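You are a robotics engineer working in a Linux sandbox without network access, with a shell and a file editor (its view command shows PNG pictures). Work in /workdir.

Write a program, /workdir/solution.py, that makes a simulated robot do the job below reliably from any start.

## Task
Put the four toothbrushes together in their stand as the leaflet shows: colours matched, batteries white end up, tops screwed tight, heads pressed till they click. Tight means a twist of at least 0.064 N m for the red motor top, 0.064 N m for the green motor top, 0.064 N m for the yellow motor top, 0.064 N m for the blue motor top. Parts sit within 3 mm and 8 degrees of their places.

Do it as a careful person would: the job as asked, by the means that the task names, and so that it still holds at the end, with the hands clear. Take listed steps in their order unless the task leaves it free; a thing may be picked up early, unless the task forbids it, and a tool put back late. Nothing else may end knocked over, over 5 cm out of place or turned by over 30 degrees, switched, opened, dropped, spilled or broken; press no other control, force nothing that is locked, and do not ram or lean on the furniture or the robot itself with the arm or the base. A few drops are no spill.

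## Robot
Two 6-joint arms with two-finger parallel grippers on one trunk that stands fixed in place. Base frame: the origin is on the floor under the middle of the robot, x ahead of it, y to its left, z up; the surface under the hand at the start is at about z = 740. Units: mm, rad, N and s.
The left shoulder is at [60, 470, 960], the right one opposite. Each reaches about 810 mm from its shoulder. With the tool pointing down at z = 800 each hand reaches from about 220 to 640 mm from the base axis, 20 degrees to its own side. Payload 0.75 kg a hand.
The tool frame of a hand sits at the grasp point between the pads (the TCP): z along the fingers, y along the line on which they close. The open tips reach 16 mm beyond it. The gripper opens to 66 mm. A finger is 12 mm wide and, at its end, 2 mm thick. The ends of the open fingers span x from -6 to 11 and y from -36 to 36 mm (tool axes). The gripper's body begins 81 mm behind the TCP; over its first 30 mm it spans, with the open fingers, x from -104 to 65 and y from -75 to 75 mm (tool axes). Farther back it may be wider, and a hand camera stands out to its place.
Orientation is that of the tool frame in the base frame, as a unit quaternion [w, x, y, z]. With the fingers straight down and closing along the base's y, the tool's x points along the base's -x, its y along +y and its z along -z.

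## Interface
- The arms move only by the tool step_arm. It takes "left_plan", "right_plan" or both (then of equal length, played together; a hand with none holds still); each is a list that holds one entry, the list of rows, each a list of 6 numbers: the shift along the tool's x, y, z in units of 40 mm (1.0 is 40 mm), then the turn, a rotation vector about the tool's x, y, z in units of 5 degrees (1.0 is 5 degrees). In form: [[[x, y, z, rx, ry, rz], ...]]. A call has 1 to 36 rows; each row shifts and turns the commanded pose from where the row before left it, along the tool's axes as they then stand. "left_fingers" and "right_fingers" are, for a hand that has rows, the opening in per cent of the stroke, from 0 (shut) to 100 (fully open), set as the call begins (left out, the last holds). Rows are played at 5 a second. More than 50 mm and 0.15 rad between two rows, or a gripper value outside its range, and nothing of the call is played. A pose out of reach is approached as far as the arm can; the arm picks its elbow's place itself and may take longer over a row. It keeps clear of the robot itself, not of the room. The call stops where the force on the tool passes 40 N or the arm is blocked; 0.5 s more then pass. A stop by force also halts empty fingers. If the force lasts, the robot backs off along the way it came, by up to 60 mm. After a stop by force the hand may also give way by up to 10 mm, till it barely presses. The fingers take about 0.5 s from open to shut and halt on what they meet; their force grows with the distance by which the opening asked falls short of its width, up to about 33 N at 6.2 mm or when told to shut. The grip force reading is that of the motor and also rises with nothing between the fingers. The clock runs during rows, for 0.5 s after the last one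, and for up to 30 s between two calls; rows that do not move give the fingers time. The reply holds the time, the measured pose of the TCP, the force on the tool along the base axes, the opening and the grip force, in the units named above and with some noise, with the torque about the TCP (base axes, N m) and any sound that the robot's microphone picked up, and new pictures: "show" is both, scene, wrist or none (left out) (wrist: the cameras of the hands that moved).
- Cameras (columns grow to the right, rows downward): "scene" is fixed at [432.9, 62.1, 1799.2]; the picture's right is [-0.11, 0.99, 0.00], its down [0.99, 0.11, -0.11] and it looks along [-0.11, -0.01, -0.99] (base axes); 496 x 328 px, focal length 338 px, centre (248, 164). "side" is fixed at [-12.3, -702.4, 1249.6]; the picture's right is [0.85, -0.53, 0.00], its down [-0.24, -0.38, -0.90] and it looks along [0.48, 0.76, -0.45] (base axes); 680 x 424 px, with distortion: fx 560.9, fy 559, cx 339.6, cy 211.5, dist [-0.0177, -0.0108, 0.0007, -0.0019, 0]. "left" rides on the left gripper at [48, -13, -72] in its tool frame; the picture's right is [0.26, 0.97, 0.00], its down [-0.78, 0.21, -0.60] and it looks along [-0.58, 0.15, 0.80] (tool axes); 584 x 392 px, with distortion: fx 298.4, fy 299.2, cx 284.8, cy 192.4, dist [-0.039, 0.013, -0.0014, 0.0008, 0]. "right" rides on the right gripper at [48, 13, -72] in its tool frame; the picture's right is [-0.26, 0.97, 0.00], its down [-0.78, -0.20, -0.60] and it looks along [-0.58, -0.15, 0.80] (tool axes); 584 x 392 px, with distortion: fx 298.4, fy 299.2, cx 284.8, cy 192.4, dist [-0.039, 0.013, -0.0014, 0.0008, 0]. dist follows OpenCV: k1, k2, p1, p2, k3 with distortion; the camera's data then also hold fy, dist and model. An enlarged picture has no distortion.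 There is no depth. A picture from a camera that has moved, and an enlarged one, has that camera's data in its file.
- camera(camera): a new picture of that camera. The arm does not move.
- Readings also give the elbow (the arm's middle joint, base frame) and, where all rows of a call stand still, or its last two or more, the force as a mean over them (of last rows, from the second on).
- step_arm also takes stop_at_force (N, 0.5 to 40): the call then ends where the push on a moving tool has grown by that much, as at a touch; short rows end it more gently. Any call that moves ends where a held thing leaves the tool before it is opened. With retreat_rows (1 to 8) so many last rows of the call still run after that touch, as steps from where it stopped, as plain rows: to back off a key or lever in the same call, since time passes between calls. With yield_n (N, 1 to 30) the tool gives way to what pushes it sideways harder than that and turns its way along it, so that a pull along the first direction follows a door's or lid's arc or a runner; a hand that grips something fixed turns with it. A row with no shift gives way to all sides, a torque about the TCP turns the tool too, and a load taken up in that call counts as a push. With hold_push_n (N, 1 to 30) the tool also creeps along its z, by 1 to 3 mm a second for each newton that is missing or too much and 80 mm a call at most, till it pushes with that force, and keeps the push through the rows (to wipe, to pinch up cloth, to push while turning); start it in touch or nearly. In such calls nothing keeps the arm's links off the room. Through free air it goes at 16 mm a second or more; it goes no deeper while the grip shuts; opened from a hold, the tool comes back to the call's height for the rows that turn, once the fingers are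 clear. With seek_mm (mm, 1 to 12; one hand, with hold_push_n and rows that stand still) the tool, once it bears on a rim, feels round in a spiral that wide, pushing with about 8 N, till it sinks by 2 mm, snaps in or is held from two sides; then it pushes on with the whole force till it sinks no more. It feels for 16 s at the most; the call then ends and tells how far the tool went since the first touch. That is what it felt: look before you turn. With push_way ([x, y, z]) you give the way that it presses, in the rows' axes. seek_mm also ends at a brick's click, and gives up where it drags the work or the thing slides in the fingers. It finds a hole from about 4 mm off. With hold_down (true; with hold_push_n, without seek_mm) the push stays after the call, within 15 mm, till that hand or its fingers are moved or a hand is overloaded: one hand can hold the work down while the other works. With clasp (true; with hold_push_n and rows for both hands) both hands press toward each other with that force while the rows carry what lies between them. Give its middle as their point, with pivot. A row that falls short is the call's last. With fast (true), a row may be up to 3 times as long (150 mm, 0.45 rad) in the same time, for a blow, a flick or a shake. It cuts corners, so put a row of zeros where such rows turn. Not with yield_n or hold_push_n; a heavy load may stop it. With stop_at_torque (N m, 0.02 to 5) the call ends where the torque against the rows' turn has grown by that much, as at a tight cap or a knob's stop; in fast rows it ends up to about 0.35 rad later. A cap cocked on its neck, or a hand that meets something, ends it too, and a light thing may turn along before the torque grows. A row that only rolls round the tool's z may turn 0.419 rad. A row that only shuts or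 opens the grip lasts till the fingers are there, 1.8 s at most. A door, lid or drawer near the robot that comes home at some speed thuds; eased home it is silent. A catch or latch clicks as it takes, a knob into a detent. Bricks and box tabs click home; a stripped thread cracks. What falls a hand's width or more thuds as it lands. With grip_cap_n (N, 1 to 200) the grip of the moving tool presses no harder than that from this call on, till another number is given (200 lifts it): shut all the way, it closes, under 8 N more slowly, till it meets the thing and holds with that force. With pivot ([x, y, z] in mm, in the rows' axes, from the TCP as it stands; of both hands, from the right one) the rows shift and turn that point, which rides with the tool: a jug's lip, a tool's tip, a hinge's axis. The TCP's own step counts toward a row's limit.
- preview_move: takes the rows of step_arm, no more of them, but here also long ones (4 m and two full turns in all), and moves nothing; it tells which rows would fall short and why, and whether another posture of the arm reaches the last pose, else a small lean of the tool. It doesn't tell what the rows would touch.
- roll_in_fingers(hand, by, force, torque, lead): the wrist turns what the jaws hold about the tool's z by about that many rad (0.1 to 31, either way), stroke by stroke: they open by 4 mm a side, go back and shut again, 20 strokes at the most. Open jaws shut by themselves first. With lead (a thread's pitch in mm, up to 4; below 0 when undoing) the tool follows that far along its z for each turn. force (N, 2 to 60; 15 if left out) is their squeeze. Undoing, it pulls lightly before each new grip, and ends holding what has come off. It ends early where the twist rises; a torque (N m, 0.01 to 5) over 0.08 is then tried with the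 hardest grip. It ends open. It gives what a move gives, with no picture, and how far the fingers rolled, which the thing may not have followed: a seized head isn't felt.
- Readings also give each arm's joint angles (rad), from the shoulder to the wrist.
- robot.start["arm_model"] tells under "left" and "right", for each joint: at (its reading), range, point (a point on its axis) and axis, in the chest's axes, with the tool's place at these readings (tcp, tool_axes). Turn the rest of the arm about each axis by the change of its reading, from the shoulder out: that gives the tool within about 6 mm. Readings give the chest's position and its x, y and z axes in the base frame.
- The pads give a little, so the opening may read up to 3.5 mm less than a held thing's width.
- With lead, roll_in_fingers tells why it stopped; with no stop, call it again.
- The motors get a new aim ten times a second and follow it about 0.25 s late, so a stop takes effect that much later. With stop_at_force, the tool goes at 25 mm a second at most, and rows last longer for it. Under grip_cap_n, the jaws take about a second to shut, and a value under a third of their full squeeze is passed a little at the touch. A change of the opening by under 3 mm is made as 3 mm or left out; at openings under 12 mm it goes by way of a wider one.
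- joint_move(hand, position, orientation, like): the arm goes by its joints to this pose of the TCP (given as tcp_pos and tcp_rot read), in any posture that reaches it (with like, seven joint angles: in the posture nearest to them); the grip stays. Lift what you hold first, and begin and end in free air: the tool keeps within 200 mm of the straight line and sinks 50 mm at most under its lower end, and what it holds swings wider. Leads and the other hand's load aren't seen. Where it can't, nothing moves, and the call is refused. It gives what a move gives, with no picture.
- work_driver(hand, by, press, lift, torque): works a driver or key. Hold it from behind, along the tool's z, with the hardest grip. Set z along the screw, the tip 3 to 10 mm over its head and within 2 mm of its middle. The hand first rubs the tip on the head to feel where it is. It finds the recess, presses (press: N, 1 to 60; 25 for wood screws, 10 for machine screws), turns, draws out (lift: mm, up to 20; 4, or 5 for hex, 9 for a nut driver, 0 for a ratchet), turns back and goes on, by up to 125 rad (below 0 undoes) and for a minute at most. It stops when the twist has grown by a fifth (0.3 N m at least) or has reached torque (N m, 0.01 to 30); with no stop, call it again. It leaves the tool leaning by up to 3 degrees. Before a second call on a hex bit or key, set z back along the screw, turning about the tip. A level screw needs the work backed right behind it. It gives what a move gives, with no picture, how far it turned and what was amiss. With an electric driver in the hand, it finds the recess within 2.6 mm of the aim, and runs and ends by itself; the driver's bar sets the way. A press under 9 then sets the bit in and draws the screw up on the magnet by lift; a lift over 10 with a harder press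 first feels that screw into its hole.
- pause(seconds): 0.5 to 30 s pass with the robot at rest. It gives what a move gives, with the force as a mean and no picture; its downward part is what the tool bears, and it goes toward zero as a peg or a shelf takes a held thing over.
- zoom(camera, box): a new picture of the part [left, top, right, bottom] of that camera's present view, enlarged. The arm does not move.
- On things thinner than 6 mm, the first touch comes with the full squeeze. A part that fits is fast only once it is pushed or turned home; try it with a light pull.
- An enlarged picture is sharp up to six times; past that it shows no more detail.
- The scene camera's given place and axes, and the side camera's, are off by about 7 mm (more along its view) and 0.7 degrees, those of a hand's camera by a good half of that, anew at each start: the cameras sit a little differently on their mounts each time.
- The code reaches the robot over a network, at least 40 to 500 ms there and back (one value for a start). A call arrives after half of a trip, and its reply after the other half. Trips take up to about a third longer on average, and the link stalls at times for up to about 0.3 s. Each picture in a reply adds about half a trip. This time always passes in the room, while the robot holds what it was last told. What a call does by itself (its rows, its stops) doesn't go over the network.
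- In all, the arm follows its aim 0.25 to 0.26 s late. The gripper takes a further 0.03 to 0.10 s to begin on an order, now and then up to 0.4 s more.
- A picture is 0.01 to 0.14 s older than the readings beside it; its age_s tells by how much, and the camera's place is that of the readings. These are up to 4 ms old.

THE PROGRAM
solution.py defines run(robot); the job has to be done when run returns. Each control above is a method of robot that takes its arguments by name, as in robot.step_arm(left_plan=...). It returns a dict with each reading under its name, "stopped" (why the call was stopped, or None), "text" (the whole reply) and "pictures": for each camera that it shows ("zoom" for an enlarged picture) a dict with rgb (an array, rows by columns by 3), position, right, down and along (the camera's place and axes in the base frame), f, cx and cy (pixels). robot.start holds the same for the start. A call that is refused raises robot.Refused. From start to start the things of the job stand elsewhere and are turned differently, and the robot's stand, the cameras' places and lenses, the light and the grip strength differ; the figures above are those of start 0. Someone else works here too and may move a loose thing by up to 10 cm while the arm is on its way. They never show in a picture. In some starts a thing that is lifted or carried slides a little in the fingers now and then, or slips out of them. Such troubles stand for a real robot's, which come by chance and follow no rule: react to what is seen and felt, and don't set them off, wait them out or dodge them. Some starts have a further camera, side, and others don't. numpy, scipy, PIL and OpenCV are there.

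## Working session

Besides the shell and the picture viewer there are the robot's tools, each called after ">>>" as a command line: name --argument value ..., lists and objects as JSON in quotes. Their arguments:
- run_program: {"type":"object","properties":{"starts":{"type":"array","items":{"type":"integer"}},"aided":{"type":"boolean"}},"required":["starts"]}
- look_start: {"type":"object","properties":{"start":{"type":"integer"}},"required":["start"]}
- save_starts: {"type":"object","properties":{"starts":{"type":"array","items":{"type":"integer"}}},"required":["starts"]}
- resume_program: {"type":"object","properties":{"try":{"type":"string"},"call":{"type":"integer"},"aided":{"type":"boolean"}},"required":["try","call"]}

Start 0 reads:
time_s: 0.0
left_tcp_pos: [308.1, 175.4, 1068.1]
left_tcp_rot: [-0.004, 0.0, 1.0, 0.005]
left_wrist_force: [-0.4, 0.1, -0.5]
left_wrist_torque: [-0.01, 0.02, 0.03]
left_gripper_width: 66.0
left_grip_force: 0.1
left_joint angles: [0.871, 0.096, 0.0, 1.426, 0.0, 1.634, 0.869]
left_elbow: [116.8, 403.0, 1252.9]
right_tcp_pos: [323.6, -143.9, 1039.9]
right_tcp_rot: [-0.003, -0.001, 1.0, -0.003]
right_wrist_force: [0.1, 0.4, -0.4]
right_wrist_torque: [-0.02, 0.0, -0.01]
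right_gripper_width: 66.0
right_grip_force: 0.0
right_joint angles: [0.89, 0.211, 0.0, 1.361, 0.002, 1.578, 0.888]
right_elbow: [136.0, -375.9, 1241.0]
chest position: [0.1, -0.2, 959.8]
chest axes: [[1.0, 0.0, 0.0], [0.0, 1.0, 0.0], [0.0, 0.0, 1.0]]
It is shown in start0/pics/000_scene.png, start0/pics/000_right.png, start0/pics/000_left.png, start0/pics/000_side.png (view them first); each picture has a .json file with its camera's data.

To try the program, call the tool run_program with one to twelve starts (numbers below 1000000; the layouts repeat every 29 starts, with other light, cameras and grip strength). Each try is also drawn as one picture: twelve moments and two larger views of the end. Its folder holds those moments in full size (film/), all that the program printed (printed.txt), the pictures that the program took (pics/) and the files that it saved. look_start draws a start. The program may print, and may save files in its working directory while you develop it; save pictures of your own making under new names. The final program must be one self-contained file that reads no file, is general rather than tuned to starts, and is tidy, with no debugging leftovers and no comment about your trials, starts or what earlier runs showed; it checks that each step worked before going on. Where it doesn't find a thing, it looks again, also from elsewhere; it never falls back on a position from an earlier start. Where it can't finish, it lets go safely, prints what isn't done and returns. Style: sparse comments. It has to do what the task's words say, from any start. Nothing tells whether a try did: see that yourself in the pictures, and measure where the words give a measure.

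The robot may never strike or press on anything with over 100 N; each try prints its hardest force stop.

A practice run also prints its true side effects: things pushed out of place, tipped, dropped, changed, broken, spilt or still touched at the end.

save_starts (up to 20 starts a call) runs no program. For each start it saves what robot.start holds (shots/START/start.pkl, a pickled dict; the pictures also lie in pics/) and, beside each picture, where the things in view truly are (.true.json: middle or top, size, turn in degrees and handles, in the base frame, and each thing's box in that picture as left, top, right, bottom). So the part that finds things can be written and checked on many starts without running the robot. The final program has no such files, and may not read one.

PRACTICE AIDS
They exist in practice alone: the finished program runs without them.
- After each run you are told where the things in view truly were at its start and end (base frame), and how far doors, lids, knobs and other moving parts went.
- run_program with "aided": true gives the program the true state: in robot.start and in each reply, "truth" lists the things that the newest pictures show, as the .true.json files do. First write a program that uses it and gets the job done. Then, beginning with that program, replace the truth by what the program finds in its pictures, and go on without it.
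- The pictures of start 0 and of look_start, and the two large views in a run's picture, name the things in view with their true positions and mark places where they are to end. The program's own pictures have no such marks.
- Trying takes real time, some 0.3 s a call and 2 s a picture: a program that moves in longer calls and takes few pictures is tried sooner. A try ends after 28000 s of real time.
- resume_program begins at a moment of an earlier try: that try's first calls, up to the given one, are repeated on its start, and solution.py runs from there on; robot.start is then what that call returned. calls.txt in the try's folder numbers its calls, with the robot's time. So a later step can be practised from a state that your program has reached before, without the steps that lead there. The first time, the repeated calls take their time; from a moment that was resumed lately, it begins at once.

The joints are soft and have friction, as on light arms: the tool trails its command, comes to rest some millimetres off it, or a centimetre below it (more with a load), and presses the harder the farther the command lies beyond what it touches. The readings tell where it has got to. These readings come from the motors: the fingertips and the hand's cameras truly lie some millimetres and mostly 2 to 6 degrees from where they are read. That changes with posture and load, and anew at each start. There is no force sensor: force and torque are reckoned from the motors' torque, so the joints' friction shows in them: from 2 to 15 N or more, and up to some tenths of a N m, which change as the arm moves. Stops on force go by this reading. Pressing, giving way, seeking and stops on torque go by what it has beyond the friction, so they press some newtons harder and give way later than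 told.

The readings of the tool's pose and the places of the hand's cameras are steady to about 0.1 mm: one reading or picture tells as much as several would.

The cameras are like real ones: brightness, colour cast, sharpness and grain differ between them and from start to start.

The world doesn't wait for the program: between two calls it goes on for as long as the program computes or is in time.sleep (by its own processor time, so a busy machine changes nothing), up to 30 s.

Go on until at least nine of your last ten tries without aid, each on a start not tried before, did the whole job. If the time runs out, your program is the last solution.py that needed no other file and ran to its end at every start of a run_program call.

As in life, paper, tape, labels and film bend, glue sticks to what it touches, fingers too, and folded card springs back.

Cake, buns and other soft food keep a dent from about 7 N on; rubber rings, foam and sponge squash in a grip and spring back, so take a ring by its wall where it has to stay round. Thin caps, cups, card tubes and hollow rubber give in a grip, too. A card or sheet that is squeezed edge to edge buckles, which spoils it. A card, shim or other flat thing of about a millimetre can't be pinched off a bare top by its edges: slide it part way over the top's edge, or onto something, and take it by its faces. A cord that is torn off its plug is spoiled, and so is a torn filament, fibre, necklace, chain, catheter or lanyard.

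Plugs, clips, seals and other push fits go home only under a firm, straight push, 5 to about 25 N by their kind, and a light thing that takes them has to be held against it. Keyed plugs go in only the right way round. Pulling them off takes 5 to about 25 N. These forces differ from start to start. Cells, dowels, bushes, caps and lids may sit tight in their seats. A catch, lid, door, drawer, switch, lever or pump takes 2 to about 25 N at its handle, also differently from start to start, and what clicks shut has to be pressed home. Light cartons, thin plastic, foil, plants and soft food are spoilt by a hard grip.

```bash
cd /workdir; ls -laR . | head -50; cat start0/pics/*.json | head -150; nproc; free -g; python3 -V; pip list 2>/dev/null
```

```text
.:
total 16
drwxr-xr-x  4 agent agent 4096 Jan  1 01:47 .
drwxr-xr-x 22 root  root  4096 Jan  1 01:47 ..
drwxr-xr-x  2 agent agent 4096 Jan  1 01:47 pics
drwxr-xr-x  3 agent agent 4096 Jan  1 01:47 start0

./pics:
total 8
drwxr-xr-x 2 agent agent 4096 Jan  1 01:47 .
drwxr-xr-x 4 agent agent 4096 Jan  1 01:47 ..

./start0:
total 12
drwxr-xr-x 3 agent agent 4096 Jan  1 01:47 .
drwxr-xr-x 4 agent agent 4096 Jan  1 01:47 ..
drwxr-xr-x 2 agent agent 4096 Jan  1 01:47 pics

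./start0/pics:
total 1208
drwxr-xr-x 2 agent agent   4096 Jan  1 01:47 .
drwxr-xr-x 3 agent agent   4096 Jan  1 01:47 ..
-rw-r--r-- 1 agent agent    271 Jan  1  1970 000_left.json
-rw-r--r-- 1 agent agent 276520 Jan  1  1970 000_left.png
-rw-r--r-- 1 agent agent    275 Jan  1  1970 000_right.json
-rw-r--r-- 1 agent agent 332557 Jan  1  1970 000_right.png
-rw-r--r-- 1 agent agent    193 Jan  1  1970 000_scene.json
-rw-r--r-- 1 agent agent 241899 Jan  1  1970 000_scene.png
-rw-r--r-- 1 agent agent    276 Jan  1  1970 000_side.json
-rw-r--r-- 1 agent agent 351530 Jan  1  1970 000_side.png
{"position": [260.7, 161.5, 1139.8], "right": [-0.2545, 0.967, 0.0117], "down": [0.7805, 0.1983, 0.5929], "along": [0.571, 0.1601, -0.8052], "f": 298.4, "cx": 284.8, "cy": 192.4, "fy": 299.2, "dist": [-0.039, 0.013, -0.0014, 0.0008, 0], "model": "radial", "age_s": 0.041}{"position": [274.9, -130.2, 1111.6], "right": [0.2547, 0.967, -0.0084], "down": [0.7798, -0.2002, 0.5931], "along": [0.5718, -0.1577, -0.8051], "f": 298.4, "cx": 284.8, "cy": 192.4, "fy": 299.2, "dist": [-0.039, 0.013, -0.0014, 0.0008, 0], "model": "radial", "age_s": 0.021}{"position": [432.9, 62.1, 1799.2], "right": [-0.1076, 0.9942, 0.0], "down": [0.9883, 0.107, -0.1086], "along": [-0.108, -0.0117, -0.9941], "f": 337.6, "cx": 248.0, "cy": 164.0, "age_s": 0.046}{"position": [-12.3, -702.4, 1249.6], "right": [0.8468, -0.5319, 0.0], "down": [-0.2368, -0.377, -0.8954], "along": [0.4762, 0.7583, -0.4452], "f": 560.9, "cx": 339.6, "cy": 211.5, "fy": 559.0, "dist": [-0.0177, -0.0108, 0.0007, -0.0019, 0], "model": "radial", "age_s": 0.045}2
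               total        used        free      shared  buff/cache   available
Mem:               3           0           3           0           0           3
Swap:              0           0           0
Python 3.13.15
```

View /workdir/start0/pics/000_scene.png

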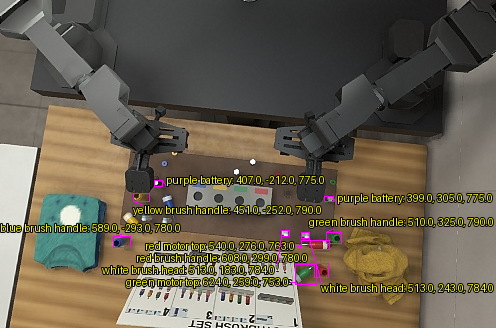

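View /workdir/start0/pics/000_right.png

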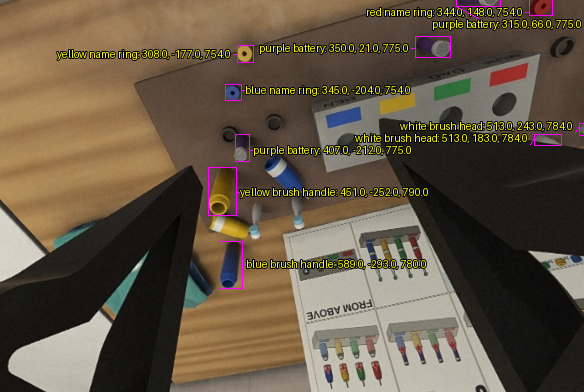

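View /workdir/start0/pics/000_left.png

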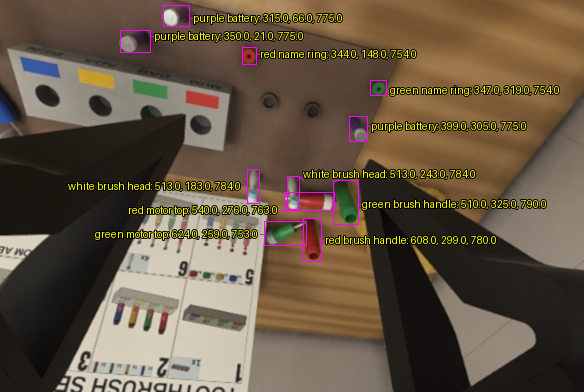

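View /workdir/start0/pics/000_side.png

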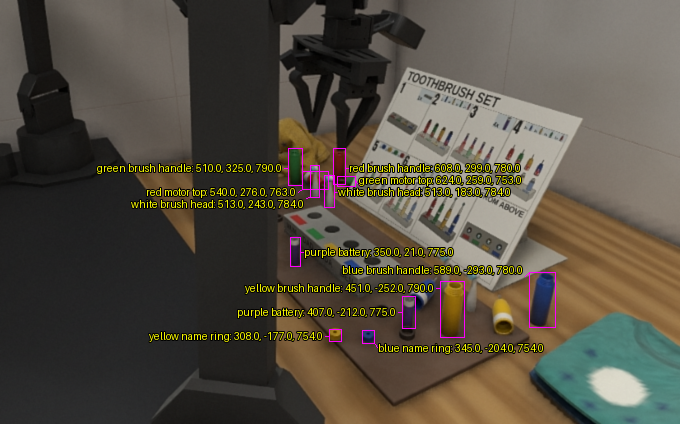

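>>> save_starts --starts '[0,1,2,3,4,5,6,7,8,9,10,11,12,13,14,15,16,17,18,19]'

```text
shots/0: start.pkl, pics/000_scene.true.json, pics/000_right.true.json, pics/000_left.true.json, pics/000_side.true.json
shots/1: start.pkl, pics/000_scene.true.json, pics/000_right.true.json, pics/000_left.true.json, pics/000_side.true.json
shots/2: start.pkl, pics/000_scene.true.json, pics/000_right.true.json, pics/000_left.true.json, pics/000_side.true.json
shots/3: start.pkl, pics/000_scene.true.json, pics/000_right.true.json, pics/000_left.true.json, pics/000_side.true.json
shots/4: start.pkl, pics/000_scene.true.json, pics/000_right.true.json, pics/000_left.true.json, pics/000_side.true.json
shots/5: start.pkl, pics/000_scene.true.json, pics/000_right.true.json, pics/000_left.true.json, pics/000_side.true.json
shots/6: start.pkl, pics/000_scene.true.json, pics/000_right.true.json, pics/000_left.true.json, pics/000_side.true.json
shots/7: start.pkl, pics/000_scene.true.json, pics/000_right.true.json, pics/000_left.true.json, pics/000_side.true.json
shots/8: start.pkl, pics/000_scene.true.json, pics/000_right.true.json, pics/000_left.true.json, pics/000_side.true.json
shots/9: start.pkl, pics/000_scene.true.json, pics/000_right.true.json, pics/000_left.true.json, pics/000_side.true.json
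shots/10: start.pkl, pics/000_scene.true.json, pics/000_right.true.json, pics/000_left.true.json, pics/000_side.true.json
shots/11: start.pkl, pics/000_scene.true.json, pics/000_right.true.json, pics/000_left.true.json, pics/000_side.true.json
shots/12: start.pkl, pics/000_scene.true.json, pics/000_right.true.json, pics/000_left.true.json, pics/000_side.true.json
shots/13: start.pkl, pics/000_scene.true.json, pics/000_right.true.json, pics/000_left.true.json, pics/000_side.true.json
shots/14: start.pkl, pics/000_scene.true.json, pics/000_right.true.json, pics/000_left.true.json, pics/000_side.true.json
shots/15: start.pkl, pics/000_scene.true.json, pics/000_right.true.json, pics/000_left.true.json, pics/000_side.true.json
shots/16: start.pkl, pics/000_scene.true.json, pics/000_right.true.json, pics/000_left.true.json, pics/000_side.true.json
shots/17: start.pkl, pics/000_scene.true.json, pics/000_right.true.json, pics/000_left.true.json, pics/000_side.true.json
shots/18: start.pkl, pics/000_scene.true.json, pics/000_right.true.json, pics/000_left.true.json, pics/000_side.true.json
shots/19: start.pkl, pics/000_scene.true.json, pics/000_right.true.json, pics/000_left.true.json, pics/000_side.true.json
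```

>>> look_start --start 1

```text
time_s: 0.0
left_tcp_pos: [309.7, 172.1, 1096.6]
left_tcp_rot: [-0.004, 0.0, 1.0, 0.004]
left_wrist_force: [0.7, -0.5, 0.1]
left_wrist_torque: [0.04, 0.01, -0.02]
left_gripper_width: 66.1
left_grip_force: 0.1
left_joint angles: [0.873, 0.119, 0.0, 1.299, 0.002, 1.735, 0.871]
left_elbow: [120.9, 397.1, 1251.1]
right_tcp_pos: [346.0, -71.8, 972.2]
right_tcp_rot: [-0.004, -0.001, 1.0, -0.005]
right_wrist_force: [0.6, 0.7, -0.3]
right_wrist_torque: [-0.03, 0.01, 0.03]
right_gripper_width: 66.1
right_grip_force: 0.1
right_joint angles: [0.948, 0.49, 0.0, 1.162, 0.0, 1.501, 0.946]
right_elbow: [173.0, -312.9, 1196.8]
chest position: [-0.0, -0.0, 960.1]
chest axes: [[1.0, 0.0004, 0.0], [-0.0004, 1.0, 0.0], [0.0, 0.0, 1.0]]
pictures: runs/002_start1/pics/000_scene.png, runs/002_start1/pics/000_right.png, runs/002_start1/pics/000_left.png, runs/002_start1/pics/000_side.png
```

```bash
cd /workdir; ls shots/0 shots/0/pics; cat shots/0/pics/000_scene.true.json; echo; python3 -c "
import pickle
d=pickle.load(open('shots/0/start.pkl','rb'))
for k,v in d.items():
    if k=='pictures':
        for c,p in v.items(): print(c,{a:(b if a!='rgb' else b.shape) for a,b in p.items()})
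    else: print(k,v)
"; python3 -c "
import cv2,scipy,numpy,PIL;print(cv2.__version__,scipy.__version__,numpy.__version__,PIL.__version__)
import importlib
for m in 'torch sklearn skimage matplotlib mujoco numba jax'.split():
    try: importlib.import_module(m);print(m,'ok')
    except Exception as e: print(m,'no')
"; which gcc g++ cc
```

```text
shots/0:
pics
start.pkl

shots/0/pics:
000_left.json
000_left.png
000_left.true.json
000_right.json
000_right.png
000_right.true.json
000_scene.json
000_scene.png
000_scene.true.json
000_side.json
000_side.png
000_side.true.json
{"time_s": 0.0, "things": [{"name": "red brush handle", "centre": [608.0, 299.0, 780.0], "size": [26.0, 26.0, 80.0], "yaw": 82.0, "tilt": 0, "foot_top_z": [740.0, 820.0], "box": [314, 263, 328, 277]}, {"name": "purple battery", "centre": [399.0, 305.0, 775.0], "size": [14.0, 14.0, 50.0], "yaw": 27.0, "tilt": 0, "foot_top_z": [750.0, 800.0], "box": [324, 196, 333, 201]}, {"name": "red name ring", "centre": [344.0, 148.0, 754.0], "size": [17.0, 17.0, 9.0], "yaw": -23.0, "tilt": 0, "foot_top_z": [750.0, 759.0]}, {"name": "green brush handle", "centre": [510.0, 325.0, 790.0], "size": [26.0, 26.0, 80.0], "yaw": -52.0, "tilt": 0, "foot_top_z": [750.0, 830.0], "box": [326, 232, 341, 243]}, {"name": "purple battery", "centre": [350.0, 21.0, 775.0], "size": [14.0, 14.0, 50.0], "yaw": 140.0, "tilt": 0, "foot_top_z": [750.0, 800.0]}, {"name": "green name ring", "centre": [347.0, 319.0, 754.0], "size": [17.0, 17.0, 9.0], "yaw": 96.0, "tilt": 0, "foot_top_z": [750.0, 759.0]}, {"name": "yellow brush handle", "centre": [451.0, -252.0, 790.0], "size": [26.0, 26.0, 80.0], "yaw": 2.0, "tilt": 0, "foot_top_z": [750.0, 830.0], "box": [133, 193, 149, 201]}, {"name": "purple battery", "centre": [407.0, -212.0, 775.0], "size":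 [14.0, 14.0, 50.0], "yaw": 81.0, "tilt": 0, "foot_top_z": [750.0, 800.0], "box": [154, 180, 162, 186]}, {"name": "yellow name ring", "centre": [308.0, -177.0, 754.0], "size": [17.0, 17.0, 9.0], "yaw": 86.0, "tilt": 0, "foot_top_z": [750.0, 759.0]}, {"name": "blue brush handle", "centre": [589.0, -293.0, 780.0], "size": [26.0, 26.0, 80.0], "yaw": -51.0, "tilt": 0, "foot_top_z": [740.0, 820.0], "box": [113, 236, 130, 247]}, {"name": "purple battery", "centre": [315.0, 66.0, 775.0], "size": [14.0, 14.0, 50.0], "yaw": -60.0, "tilt": 0, "foot_top_z": [750.0, 800.0]}, {"name": "blue name ring", "centre": [345.0, -204.0, 754.0], "size": [17.0, 17.0, 9.0], "yaw": 136.0, "tilt": 0, "foot_top_z": [750.0, 759.0]}, {"name": "red motor top", "centre": [540.0, 276.0, 763.0], "size": [26.0, 26.0, 80.0], "yaw": -84.0, "tilt": 91, "foot_top_z": [749.0, 777.0], "box": [301, 240, 329, 249]}, {"name": "white brush head", "centre": [513.0, 183.0, 784.0], "size": [14.0, 17.0, 69.0], "yaw": -90.0, "tilt": 0, "foot_top_z": [750.0, 819.0], "box": [281, 230, 289, 236]}, {"name": "green motor top", "centre": [624.0, 259.0, 753.0], "size": [26.0, 26.0, 80.0], "yaw": 42.0, "tilt": 91, "foot_top_z": [737.0, 769.0], "box": [295, 264, 316, 284]}, {"name": "white brush head", "centre": [513.0, 243.0, 784.0], "size": [14.0, 17.0, 69.0], "yaw": -90.0, "tilt": 0, "foot_top_z": [750.0, 819.0], "box": [301, 232, 309, 238]}]}
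stopped None
text time_s: 0.0
left_tcp_pos: [308.1, 175.4, 1068.1]
left_tcp_rot: [-0.004, 0.0, 1.0, 0.005]
left_wrist_force: [-0.4, 0.1, -0.5]
left_wrist_torque: [-0.01, 0.02, 0.03]
left_gripper_width: 66.0
left_grip_force: 0.1
left_joint angles: [0.871, 0.096, 0.0, 1.426, 0.0, 1.634, 0.869]
left_elbow: [116.8, 403.0, 1252.9]
right_tcp_pos: [323.6, -143.9, 1039.9]
right_tcp_rot: [-0.003, -0.001, 1.0, -0.003]
right_wrist_force: [0.1, 0.4, -0.4]
right_wrist_torque: [-0.02, 0.0, -0.01]
right_gripper_width: 66.0
right_grip_force: 0.0
right_joint angles: [0.89, 0.211, 0.0, 1.361, 0.002, 1.578, 0.888]
right_elbow: [136.0, -375.9, 1241.0]
chest position: [0.1, -0.2, 959.8]
chest axes: [[1.0, 0.0, 0.0], [0.0, 1.0, 0.0], [0.0, 0.0, 1.0]]
time_s 0.0
left_tcp_pos [308.1, 175.4, 1068.1]
left_tcp_rot [-0.004, 0.0, 1.0, 0.005]
left_wrist_force [-0.4, 0.1, -0.5]
left_wrist_torque [-0.01, 0.02, 0.03]
left_gripper_width 66.0
left_grip_force 0.1
left_joint angles [0.871, 0.096, 0.0, 1.426, 0.0, 1.634, 0.869]
left_elbow [116.8, 403.0, 1252.9]
right_tcp_pos [323.6, -143.9, 1039.9]
right_tcp_rot [-0.003, -0.001, 1.0, -0.003]
right_wrist_force [0.1, 0.4, -0.4]
right_wrist_torque [-0.02, 0.0, -0.01]
right_gripper_width 66.0
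right_grip_force 0.0
right_joint angles [0.89, 0.211, 0.0, 1.361, 0.002, 1.578, 0.888]
right_elbow [136.0, -375.9, 1241.0]
chest position [0.1, -0.2, 959.8]
chest axes [[1.0, 0.0, 0.0], [0.0, 1.0, 0.0], [0.0, 0.0, 1.0]]
scene {'position': array([ 432.9,   62.1, 1799.2]), 'right': array([-0.1076,  0.9942,  0.    ]), 'down': array([ 0.9883,  0.107 , -0.1086]), 'along': array([-0.108 , -0.0117, -0.9941]), 'f': 337.6, 'cx': 248.0, 'cy': 164.0, 'age_s': 0.046, 'rgb': (328, 496, 3)}
right {'position': array([ 274.9, -130.2, 1111.6]), 'right': array([ 0.2547,  0.967 , -0.0084]), 'down': array([ 0.7798, -0.2002,  0.5931]), 'along': array([ 0.5718, -0.1577, -0.8051]), 'f': 298.4, 'cx': 284.8, 'cy': 192.4, 'fy': 299.2, 'dist': array([-0.039 ,  0.013 , -0.0014,  0.0008,  0.    ]), 'model': 'radial', 'age_s': 0.021, 'rgb': (392, 584, 3)}
left {'position': array([ 260.7,  161.5, 1139.8]), 'right': array([-0.2545,  0.967 ,  0.0117]), 'down': array([0.7805, 0.1983, 0.5929]), 'along': array([ 0.571 ,  0.1601, -0.8052]), 'f': 298.4, 'cx': 284.8, 'cy': 192.4, 'fy': 299.2, 'dist': array([-0.039 ,  0.013 , -0.0014,  0.0008,  0.    ]), 'model': 'radial', 'age_s': 0.041, 'rgb': (392, 584, 3)}
side {'position': array([ -12.3, -702.4, 1249.6]), 'right': array([ 0.8468, -0.5319,  0.    ]), 'down': array([-0.2368, -0.377 , -0.8954]), 'along': array([ 0.4762,  0.7583, -0.4452]), 'f': 560.9, 'cx': 339.6, 'cy': 211.5, 'fy': 559.0, 'dist': array([-0.0177, -0.0108,  0.0007, -0.0019,  0.    ]), 'model': 'radial', 'age_s': 0.045, 'rgb': (424, 680, 3)}
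arm_model {'left': {'at': [0.87109, 0.09582, 0.0, 1.42541, -0.00017, 1.63293, 0.87005], 'range': [[-3.05433, 3.05433], [-1.81514, 1.22173], [0.0, 0.0], [0.03491, 3.10669], [-3.05433, 3.05433], [-1.8326, 2.19911], [-3.05433, 3.05433]], 'point': [[60.0, 470.0, -48.1], [60.0, 470.0, 0.0], [60.0, 470.0, 0.0], [116.7, 402.7, 292.9], [245.3, 249.9, 302.8], [309.6, 173.5, 307.8], [308.8, 174.5, 203.1]], 'axis': [[0.0, 0.0, -1.0], [0.765, 0.644, 0.0], [0.0, 0.0, 0.0], [0.765, 0.644, 0.0], [-0.6432, 0.7641, -0.0496], [0.765, 0.644, 0.0001], [0.008, -0.0097, 0.9999]], 'slides': [False, False, False, False, False, False, False], 'tcp': [308.1, 175.4, 108.1], 'tool_axes': [[-1.0, 0.0003, 0.0072], [0.0004, 1.0, 0.0097], [-0.0072, 0.0097, -0.9999]]}, 'right': {'at': [0.89064, 0.21206, 0.0, 1.36205, 0.00087, 1.5776, 0.88767], 'range': [[-3.05433, 3.05433], [-1.81514, 1.22173], [0.0, 0.0], [0.03491, 3.10669], [-3.05433, 3.05433], [-1.8326, 2.19911], [-3.05433, 3.05433]], 'point': [[60.0, -470.0, -48.0], [60.0, -470.0, 0.0], [60.0, -470.0, 0.0], [136.3, -375.6, 280.7], [262.1, -220.2, 280.1], [325.0, -142.4, 279.7], [324.3, -143.2, 175.0]], 'axis': [[0.0, 0.0, 1.0], [-0.7775, 0.6289, 0.0], [0.0, 0.0, 0.0], [-0.7775, 0.6289, 0.0], [0.6289, 0.7775, -0.0033], [-0.7775, 0.6289, 0.0009], [-0.0071, -0.0073, -0.9999]], 'slides': [False, False, False, False, False, False, False], 'tcp': [323.7, -143.9, 80.0], 'tool_axes': [[-1.0, -0.0022, 0.0063], [-0.0022, 1.0, -0.0073], [-0.0063, -0.0073, -1.0]]}}
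4.12.0 1.16.1 2.3.5 12.3.0
torch no
sklearn no
skimage no
matplotlib no
mujoco ok
numba no
jax nowhich: no gcc in (/usr/local/sbin:/usr/local/bin:/usr/sbin:/usr/bin:/sbin:/bin)
which: no g++ in (/usr/local/sbin:/usr/local/bin:/usr/sbin:/usr/bin:/sbin:/bin)
which: no cc in (/usr/local/sbin:/usr/local/bin:/usr/sbin:/usr/bin:/sbin:/bin)
```

View /workdir/runs/002_start1/pics/000_side.png

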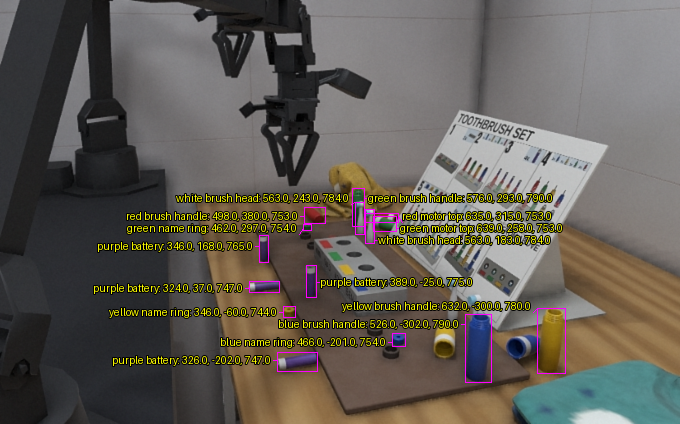

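View /workdir/runs/002_start1/pics/000_right.png

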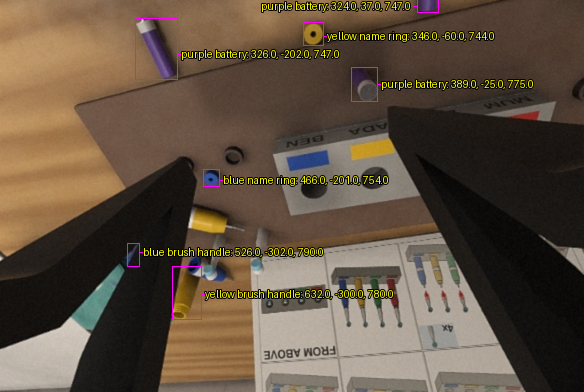

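>>> save_starts --starts '[20,21,22,23,24,25,26,27,28]'

```text
shots/20: start.pkl, pics/000_scene.true.json, pics/000_right.true.json, pics/000_left.true.json, pics/000_side.true.json
shots/21: start.pkl, pics/000_scene.true.json, pics/000_right.true.json, pics/000_left.true.json, pics/000_side.true.json
shots/22: start.pkl, pics/000_scene.true.json, pics/000_right.true.json, pics/000_left.true.json, pics/000_side.true.json
shots/23: start.pkl, pics/000_scene.true.json, pics/000_right.true.json, pics/000_left.true.json, pics/000_side.true.json
shots/24: start.pkl, pics/000_scene.true.json, pics/000_right.true.json, pics/000_left.true.json, pics/000_side.true.json
shots/25: start.pkl, pics/000_scene.true.json, pics/000_right.true.json, pics/000_left.true.json, pics/000_side.true.json
shots/26: start.pkl, pics/000_scene.true.json, pics/000_right.true.json, pics/000_left.true.json, pics/000_side.true.json
shots/27: start.pkl, pics/000_scene.true.json, pics/000_right.true.json, pics/000_left.true.json, pics/000_side.true.json
shots/28: start.pkl, pics/000_scene.true.json, pics/000_right.true.json, pics/000_left.true.json, pics/000_side.true.json
```

```bash
cd /workdir; cat > tab.py <<'E'
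import json,glob,pickle,sys
for s in range(int(sys.argv[1]),int(sys.argv[2])):
    d=pickle.load(open(f'shots/{s}/start.pkl','rb'))
    th={}
    for f in glob.glob(f'shots/{s}/pics/*.true.json'):
        for t in json.load(open(f))['things']:
            th[(t['name'],tuple(t.get('centre',t.get('top',[0]))))]=t
    print('==',s,list(d['pictures']),len(th),d['left_tcp_pos'],d['right_tcp_pos'])
    for k in sorted(th):
        t=th[k]; print('  ',t['name'],[int(x) for x in k[1]],int(t['yaw']),t['tilt'],t['foot_top_z'],{a:b for a,b in t.items() if a not in('name','centre','size','yaw','tilt','foot_top_z','box')} or '')
E
python3 tab.py 0 8
```

```text
== 0 ['scene', 'right', 'left', 'side'] 16 [308.1, 175.4, 1068.1] [323.6, -143.9, 1039.9]
   blue brush handle [589, -293, 780] -51 0 [740.0, 820.0] 
   blue name ring [345, -204, 754] 136 0 [750.0, 759.0] 
   green brush handle [510, 325, 790] -52 0 [750.0, 830.0] 
   green motor top [624, 259, 753] 42 91 [737.0, 769.0] 
   green name ring [347, 319, 754] 96 0 [750.0, 759.0] 
   purple battery [315, 66, 775] -60 0 [750.0, 800.0] 
   purple battery [350, 21, 775] 140 0 [750.0, 800.0] 
   purple battery [399, 305, 775] 27 0 [750.0, 800.0] 
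   purple battery [407, -212, 775] 81 0 [750.0, 800.0] 
   red brush handle [608, 299, 780] 82 0 [740.0, 820.0] 
   red motor top [540, 276, 763] -84 91 [749.0, 777.0] 
   red name ring [344, 148, 754] -23 0 [750.0, 759.0] 
   white brush head [513, 183, 784] -90 0 [750.0, 819.0] 
   white brush head [513, 243, 784] -90 0 [750.0, 819.0] 
   yellow brush handle [451, -252, 790] 2 0 [750.0, 830.0] 
   yellow name ring [308, -177, 754] 86 0 [750.0, 759.0] 
== 1 ['scene', 'right', 'left', 'side'] 16 [309.7, 172.1, 1096.6] [346.0, -71.8, 972.2]
   blue brush handle [526, -302, 790] 180 0 [750.0, 830.0] 
   blue name ring [466, -201, 754] -90 0 [750.0, 759.0] 
   green brush handle [576, 293, 790] -52 0 [750.0, 830.0] 
   green motor top [639, 258, 753] -59 91 [739.0, 767.0] 
   green name ring [462, 297, 754] 63 0 [750.0, 759.0] 
   purple battery [324, 37, 747] 89 90 [738.0, 756.0] 
   purple battery [326, -202, 747] 92 90 [739.0, 755.0] 
   purple battery [346, 168, 765] 32 0 [740.0, 790.0] 
   purple battery [389, -25, 775] -143 0 [750.0, 800.0] 
   red brush handle [498, 380, 753] 4 90 [737.0, 768.0] 
   red motor top [635, 315, 753] 135 91 [739.0, 767.0] 
   red name ring [492, 204, 754] 158 0 [750.0, 759.0] 
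   white brush head [563, 183, 784] -90 0 [750.0, 819.0] 
   white brush head [563, 243, 784] -90 0 [750.0, 819.0] 
   yellow brush handle [632, -300, 780] -44 0 [740.0, 820.0] 
   yellow name ring [346, -60, 744] -91 0 [740.0, 749.0] 
== 2 ['scene', 'right', 'left', 'side'] 16 [379.3, 291.1, 1013.2] [345.6, -77.0, 1029.1]
   blue brush handle [455, -237, 790] -90 0 [750.0, 830.0] 
   blue name ring [357, -184, 754] 80 0 [750.0, 759.0] 
   green brush handle [476, 307, 790] -101 0 [750.0, 830.0] 
   green motor top [455, 233, 790] -90 0 [750.0, 830.0] 
   green name ring [430, 392, 744] -71 0 [740.0, 749.0] 
   purple battery [327, 21, 775] -50 0 [750.0, 800.0] 
   purple battery [349, 279, 775] 162 0 [750.0, 800.0] 
   purple battery [360, -228, 775] -136 0 [750.0, 800.0] 
   purple battery [388, 392, 765] 10 0 [740.0, 790.0] 
   red brush handle [521, 360, 790] 94 0 [750.0, 830.0] 
   red motor top [577, 342, 753] -63 91 [739.0, 767.0] 
   red name ring [316, 172, 754] 32 0 [750.0, 759.0] 
   white brush head [513, 233, 784] -90 0 [750.0, 819.0] 
   white brush head [513, 293, 784] -90 0 [750.0, 819.0] 
   yellow brush handle [476, -116, 790] -81 0 [750.0, 830.0] 
   yellow name ring [278, -105, 744] -167 180 [740.0, 749.0] 
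== 3 ['scene', 'right', 'left', 'side'] 16 [344.7, 418.5, 1030.2] [352.7, -28.6, 997.7]
   blue brush handle [455, -187, 790] -90 0 [750.0, 830.0] 
   blue name ring [323, -10, 754] 140 0 [750.0, 759.0] 
   green brush handle [454, 285, 790] 59 0 [750.0, 830.0] 
   green motor top [497, 391, 763] -100 91 [749.0, 777.0] 
   green name ring [291, 230, 744] 134 0 [740.0, 749.0] 
   purple battery [296, 426, 765] -155 0 [740.0, 790.0] 
   purple battery [331, 81, 775] -116 0 [750.0, 800.0] 
   purple battery [346, 374, 775] 90 0 [750.0, 800.0] 
   purple battery [365, -214, 775] 41 0 [750.0, 800.0] 
   red brush handle [455, 343, 790] -90 0 [750.0, 830.0] 
   red motor top [610, 367, 753] 62 91 [739.0, 767.0] 
   red name ring [306, 343, 754] -113 0 [750.0, 759.0] 
   white brush head [513, 283, 784] -90 0 [750.0, 819.0] 
   white brush head [513, 343, 784] -90 0 [750.0, 819.0] 
   yellow brush handle [457, -69, 790] 52 0 [750.0, 830.0] 
   yellow name ring [352, 29, 754] 133 0 [750.0, 759.0] 
== 4 ['scene', 'right', 'left', 'side'] 16 [324.1, 141.7, 1000.5] [276.0, -88.8, 1055.4]
   blue brush handle [608, -185, 780] 78 0 [740.0, 820.0] 
   blue name ring [294, 14, 744] 106 0 [740.0, 749.0] 
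   green brush handle [455, 353, 790] -90 0 [750.0, 830.0] 
   green motor top [512, 334, 763] 126 91 [749.0, 777.0] 
   green name ring [409, 391, 749] 118 44 [738.0, 760.0] 
   purple battery [293, -37, 765] -101 0 [740.0, 790.0] 
   purple battery [350, -103, 775] -55 0 [750.0, 800.0] 
   purple battery [370, -279, 765] 122 0 [740.0, 790.0] 
   purple battery [421, 340, 775] 165 0 [750.0, 800.0] 
   red brush handle [517, 376, 790] -95 0 [750.0, 830.0] 
   red motor top [585, 337, 753] 66 91 [739.0, 767.0] 
   red name ring [352, 398, 744] -148 0 [740.0, 749.0] 
   white brush head [513, 233, 784] -90 0 [750.0, 819.0] 
   white brush head [513, 293, 784] -90 0 [750.0, 819.0] 
   yellow brush handle [455, -132, 790] 0 0 [750.0, 830.0] 
   yellow name ring [387, -206, 754] 79 0 [750.0, 759.0] 
== 5 ['scene', 'right', 'left', 'side'] 16 [433.0, 371.6, 1005.6] [280.8, -73.1, 1062.8]
   blue brush handle [594, -229, 780] 161 0 [740.0, 820.0] 
   blue name ring [398, -278, 744] -32 0 [740.0, 749.0] 
   green brush handle [584, 336, 780] 56 0 [740.0, 820.0] 
   green motor top [455, 233, 790] -90 0 [750.0, 830.0] 
   green name ring [290, 342, 744] 89 0 [740.0, 749.0] 
   purple battery [338, -2, 775] -130 0 [750.0, 800.0] 
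   purple battery [355, 275, 775] -173 0 [750.0, 800.0] 
   purple battery [390, 351, 775] 71 0 [750.0, 800.0] 
   purple battery [421, -230, 775] 78 0 [750.0, 800.0] 
   red brush handle [455, 293, 790] -90 0 [750.0, 830.0] 
   red motor top [486, 422, 753] 89 91 [737.0, 769.0] 
   red name ring [329, 187, 754] 79 0 [750.0, 759.0] 
   white brush head [513, 233, 784] -90 0 [750.0, 819.0] 
   white brush head [513, 293, 784] -90 0 [750.0, 819.0] 
   yellow brush handle [568, -181, 780] -109 0 [740.0, 820.0] 
   yellow name ring [413, -185, 754] -3 0 [750.0, 759.0] 
== 6 ['scene', 'right', 'left', 'side'] 16 [320.7, 150.6, 1022.9] [322.6, -146.2, 1025.8]
   blue brush handle [505, -287, 790] -90 0 [750.0, 830.0] 
   blue name ring [488, -241, 754] -140 0 [750.0, 759.0] 
   green brush handle [526, 297, 790] -123 0 [750.0, 830.0] 
   green motor top [504, 194, 763] 93 91 [749.0, 777.0] 
   green name ring [439, 340, 749] 25 53 [737.0, 762.0] 
   purple battery [321, 17, 747] 93 90 [738.0, 757.0] 
   purple battery [362, -53, 775] -99 0 [750.0, 800.0] 
   purple battery [363, -11, 775] -97 0 [750.0, 800.0] 
   purple battery [387, 176, 775] 63 0 [750.0, 800.0] 
   red brush handle [613, 262, 780] 166 0 [740.0, 820.0] 
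   red motor top [614, 313, 753] -87 91 [737.0, 769.0] 
   red name ring [439, 298, 754] -101 0 [750.0, 759.0] 
   white brush head [563, 183, 784] -90 0 [750.0, 819.0] 
   white brush head [563, 243, 784] -90 0 [750.0, 819.0] 
   yellow brush handle [637, -286, 780] -45 0 [740.0, 820.0] 
   yellow name ring [360, -225, 754] -55 0 [750.0, 759.0] 
== 7 ['scene', 'right', 'left', 'side'] 16 [405.2, 332.8, 1082.3] [347.9, -62.8, 972.4]
   blue brush handle [527, -159, 780] 139 0 [740.0, 820.0] 
   blue name ring [288, 43, 754] -69 0 [750.0, 759.0] 
   green brush handle [373, 493, 753] -176 90 [738.0, 768.0] 
   green motor top [538, 376, 753] 139 91 [739.0, 767.0] 
   green name ring [256, 267, 754] -47 0 [750.0, 759.0] 
   purple battery [263, 353, 775] 102 0 [750.0, 800.0] 
   purple battery [269, -224, 765] 34 0 [740.0, 790.0] 
   purple battery [334, 313, 775] 28 0 [750.0, 800.0] 
   purple battery [370, -158, 775] 88 0 [750.0, 800.0] 
   red brush handle [405, 343, 790] -90 0 [750.0, 830.0] 
   red motor top [438, 402, 763] 118 91 [747.0, 779.0] 
   red name ring [284, 196, 754] 152 0 [750.0, 759.0] 
   white brush head [463, 283, 784] -90 0 [750.0, 819.0] 
   white brush head [463, 343, 784] -90 0 [750.0, 819.0] 
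   yellow brush handle [422, -112, 790] -73 0 [750.0, 830.0] 
   yellow name ring [353, -229, 744] -71 0 [740.0, 749.0] 
```

```bash
cd /workdir; cat > solution.py <<'E'
import numpy as np, cv2
def run(robot):
    print([m for m in dir(robot) if not m.startswith('_')])
    r=robot.zoom(camera='side',box=[370,60,600,290]); print(r['text']); print({k:(v if k!='rgb' else v.shape) for k,v in r['pictures']['zoom'].items()})
    r=robot.zoom(camera='side',box=[380,70,490,170])
    r=robot.zoom(camera='side',box=[470,90,590,190])
    r=robot.zoom(camera='side',box=[365,140,475,240])
    r=robot.zoom(camera='side',box=[440,170,560,280])
    r=robot.zoom(camera='side',box=[380,250,580,360])
    r=robot.zoom(camera='scene',box=[100,140,360,300]);print({k:(v if k!='rgb' else v.shape) for k,v in r['pictures']['zoom'].items()})
    r=robot.zoom(camera='scene',box=[100,170,190,260])
    r=robot.zoom(camera='right',box=[190,130,340,300]);print({k:(v if k!='rgb' else v.shape) for k,v in r['pictures']['zoom'].items()})
    r=robot.zoom(camera='left',box=[220,150,380,280]);print(r['text'])
E
```

```text
(no output)
```

>>> run_program --starts '[0]'

```text
start 0: the program ran to its end; ended at 5 s after 10 calls; force stops 0; side effects: none; picture: runs/004_start0/film.png
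truly, at the start (base frame, mm): red brush handle middle [608.0, 299.0, 780.0], turned 82.0 degrees; purple battery middle [399.0, 305.0, 775.0], turned 27.0 degrees; red name ring middle [344.0, 148.0, 754.0], turned -23.0 degrees; green brush handle middle [510.0, 325.0, 790.0], turned -52.0 degrees; purple battery middle [350.0, 21.0, 775.0], turned 140.0 degrees; green name ring middle [347.0, 319.0, 754.0], turned 96.0 degrees; yellow brush handle middle [451.0, -252.0, 790.0], turned 2.0 degrees; purple battery middle [407.0, -212.0, 775.0], turned 81.0 degrees; yellow name ring middle [308.0, -177.0, 754.0], turned 86.0 degrees; blue brush handle middle [589.0, -293.0, 780.0], turned -51.0 degrees; purple battery middle [315.0, 66.0, 775.0], turned -60.0 degrees; blue name ring middle [345.0, -204.0, 754.0], turned 136.0 degrees; red motor top middle [540.0, 276.0, 763.0], turned -84.0 degrees; white brush head middle [513.0, 183.0, 784.0], turned -90.0 degrees; green motor top middle [624.0, 259.0, 753.0], turned 42.0 degrees; white brush head middle [513.0, 243.0, 784.0], turned -90.0 degrees
truly, at the end (base frame, mm): red brush handle middle [608.0, 299.0, 780.0], turned 82.0 degrees; purple battery middle [399.0, 305.0, 775.0], turned 27.0 degrees; red name ring middle [344.0, 148.0, 754.0], turned -23.0 degrees; green brush handle middle [510.0, 325.0, 790.0], turned -52.0 degrees; purple battery middle [350.0, 21.0, 775.0], turned 140.0 degrees; green name ring middle [347.0, 319.0, 754.0], turned 96.0 degrees; yellow brush handle middle [451.0, -252.0, 790.0], turned 2.0 degrees; purple battery middle [407.0, -212.0, 775.0], turned 81.0 degrees; yellow name ring middle [308.0, -177.0, 754.0], turned 86.0 degrees; blue brush handle middle [589.0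, -293.0, 780.0], turned -51.0 degrees; purple battery middle [315.0, 66.0, 775.0], turned -60.0 degrees; blue name ring middle [345.0, -204.0, 754.0], turned 136.0 degrees; red motor top middle [540.0, 276.0, 763.0], turned -84.0 degrees; white brush head middle [513.0, 183.0, 784.0], turned -90.0 degrees; green motor top middle [624.0, 259.0, 753.0], turned 42.0 degrees; white brush head middle [513.0, 243.0, 784.0], turned -90.0 degrees
['Refused', 'start']
1.82 times; it has an f, cx and cy of its own
{'position': array([ -12.3, -702.4, 1249.6]), 'right': array([ 0.8468, -0.5319,  0.    ]), 'down': array([-0.2368, -0.377 , -0.8954]), 'along': array([ 0.4762,  0.7583, -0.4452]), 'f': 1021.0, 'cx': 73.0, 'cy': 279.1, 'age_s': 0.024, 'rgb': (423, 680, 3)}
{'position': array([ 432.9,   62.1, 1799.2]), 'right': array([-0.1076,  0.9942,  0.    ]), 'down': array([ 0.9883,  0.107 , -0.1086]), 'along': array([-0.108 , -0.0117, -0.9941]), 'f': 644.1, 'cx': 282.3, 'cy': 57.2, 'age_s': 0.028, 'rgb': (328, 496, 3)}
{'position': array([ 275. , -130.2, 1111.2]), 'right': array([ 0.2547,  0.967 , -0.007 ]), 'down': array([ 0.7792, -0.201 ,  0.5937]), 'along': array([ 0.5726, -0.1567, -0.8047]), 'f': 683.2, 'cx': 337.9, 'cy': 143.0, 'age_s': 0.029, 'rgb': (391, 584, 3)}
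3.00 times; it has an f, cx and cy of its own
```

```bash
cd /workdir; ls -R runs/004_start0; cat runs/004_start0/calls.txt; cat runs/004_start0/printed.txt | head -30
```

```text
runs/004_start0:
calls.txt
film
film.png
pics
printed.txt
solution.py

runs/004_start0/film:
00_0s.png
01_0s.png
02_0s.png
03_0s.png
04_0s.png
05_0s.png
06_5s.png
07_5s.png
08_5s.png
09_5s.png
10_5s.png
11_5s.png

runs/004_start0/pics:
000_left.json
000_left.png
000_right.json
000_right.png
000_scene.json
000_scene.png
000_side.json
000_side.png
001_zoom.json
001_zoom.png
002_zoom.json
002_zoom.png
003_zoom.json
003_zoom.png
004_zoom.json
004_zoom.png
005_zoom.json
005_zoom.png
006_zoom.json
006_zoom.png
007_zoom.json
007_zoom.png
008_zoom.json
008_zoom.png
009_zoom.json
009_zoom.png
010_zoom.json
010_zoom.png
1 0.2 s zoom
2 0.7 s zoom
3 1.1 s zoom
4 1.6 s zoom
5 2.1 s zoom
6 2.5 s zoom
7 3.0 s zoom
8 3.5 s zoom
9 4.0 s zoom
10 4.4 s zoom
['Refused', 'start']
1.82 times; it has an f, cx and cy of its own
{'position': array([ -12.3, -702.4, 1249.6]), 'right': array([ 0.8468, -0.5319,  0.    ]), 'down': array([-0.2368, -0.377 , -0.8954]), 'along': array([ 0.4762,  0.7583, -0.4452]), 'f': 1021.0, 'cx': 73.0, 'cy': 279.1, 'age_s': 0.024, 'rgb': (423, 680, 3)}
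{'position': array([ 432.9,   62.1, 1799.2]), 'right': array([-0.1076,  0.9942,  0.    ]), 'down': array([ 0.9883,  0.107 , -0.1086]), 'along': array([-0.108 , -0.0117, -0.9941]), 'f': 644.1, 'cx': 282.3, 'cy': 57.2, 'age_s': 0.028, 'rgb': (328, 496, 3)}
{'position': array([ 275. , -130.2, 1111.2]), 'right': array([ 0.2547,  0.967 , -0.007 ]), 'down': array([ 0.7792, -0.201 ,  0.5937]), 'along': array([ 0.5726, -0.1567, -0.8047]), 'f': 683.2, 'cx': 337.9, 'cy': 143.0, 'age_s': 0.029, 'rgb': (391, 584, 3)}
3.00 times; it has an f, cx and cy of its own
```

View /workdir/runs/004_start0/film.png

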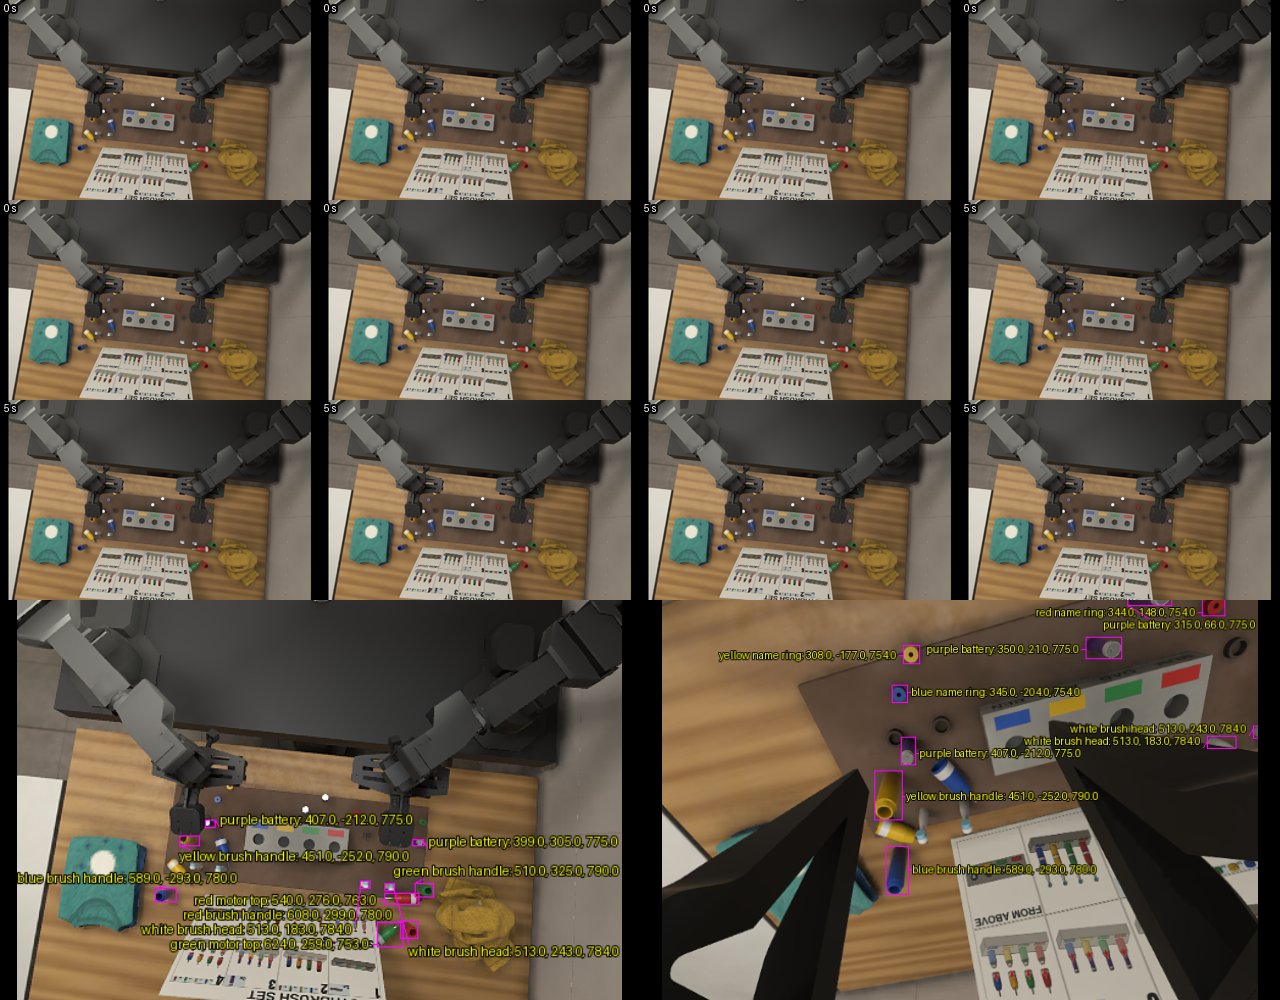

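```bash
cd /workdir; mkdir -p tmp; cat > mont.py <<'E'
import sys,cv2,numpy as np
def mont(ims,cols,out,labels=None,scale=1):
    ims=[cv2.imread(i) if isinstance(i,str) else i for i in ims]
    if scale!=1: ims=[cv2.resize(i,None,fx=scale,fy=scale,interpolation=cv2.INTER_AREA if scale<1 else cv2.INTER_CUBIC) for i in ims]
    h=max(i.shape[0] for i in ims);w=max(i.shape[1] for i in ims)
    rows=(len(ims)+cols-1)//cols
    M=np.zeros((rows*h,cols*w,3),np.uint8)
    for k,i in enumerate(ims):
        y,x=k//cols*h,k%cols*w
        M[y:y+i.shape[0],x:x+i.shape[1]]=i
        if labels: cv2.putText(M,str(labels[k]),(x+3,y+14),0,0.5,(0,255,255),1)
    cv2.imwrite(out,M)
if __name__=='__main__':
    cols=int(sys.argv[1]);sc=float(sys.argv[2]);fs=sys.argv[3:]
    mont(fs,cols,'tmp/m.png',[f.split('/')[-1][:-4] for f in fs],sc)
E
python3 mont.py 2 1 runs/004_start0/pics/00[1-6]_zoom.png; cp tmp/m.png tmp/m1.png;python3 mont.py 2 1 runs/004_start0/pics/00[7-9]_zoom.png runs/004_start0/pics/010_zoom.png
```

```text
(no output)
```

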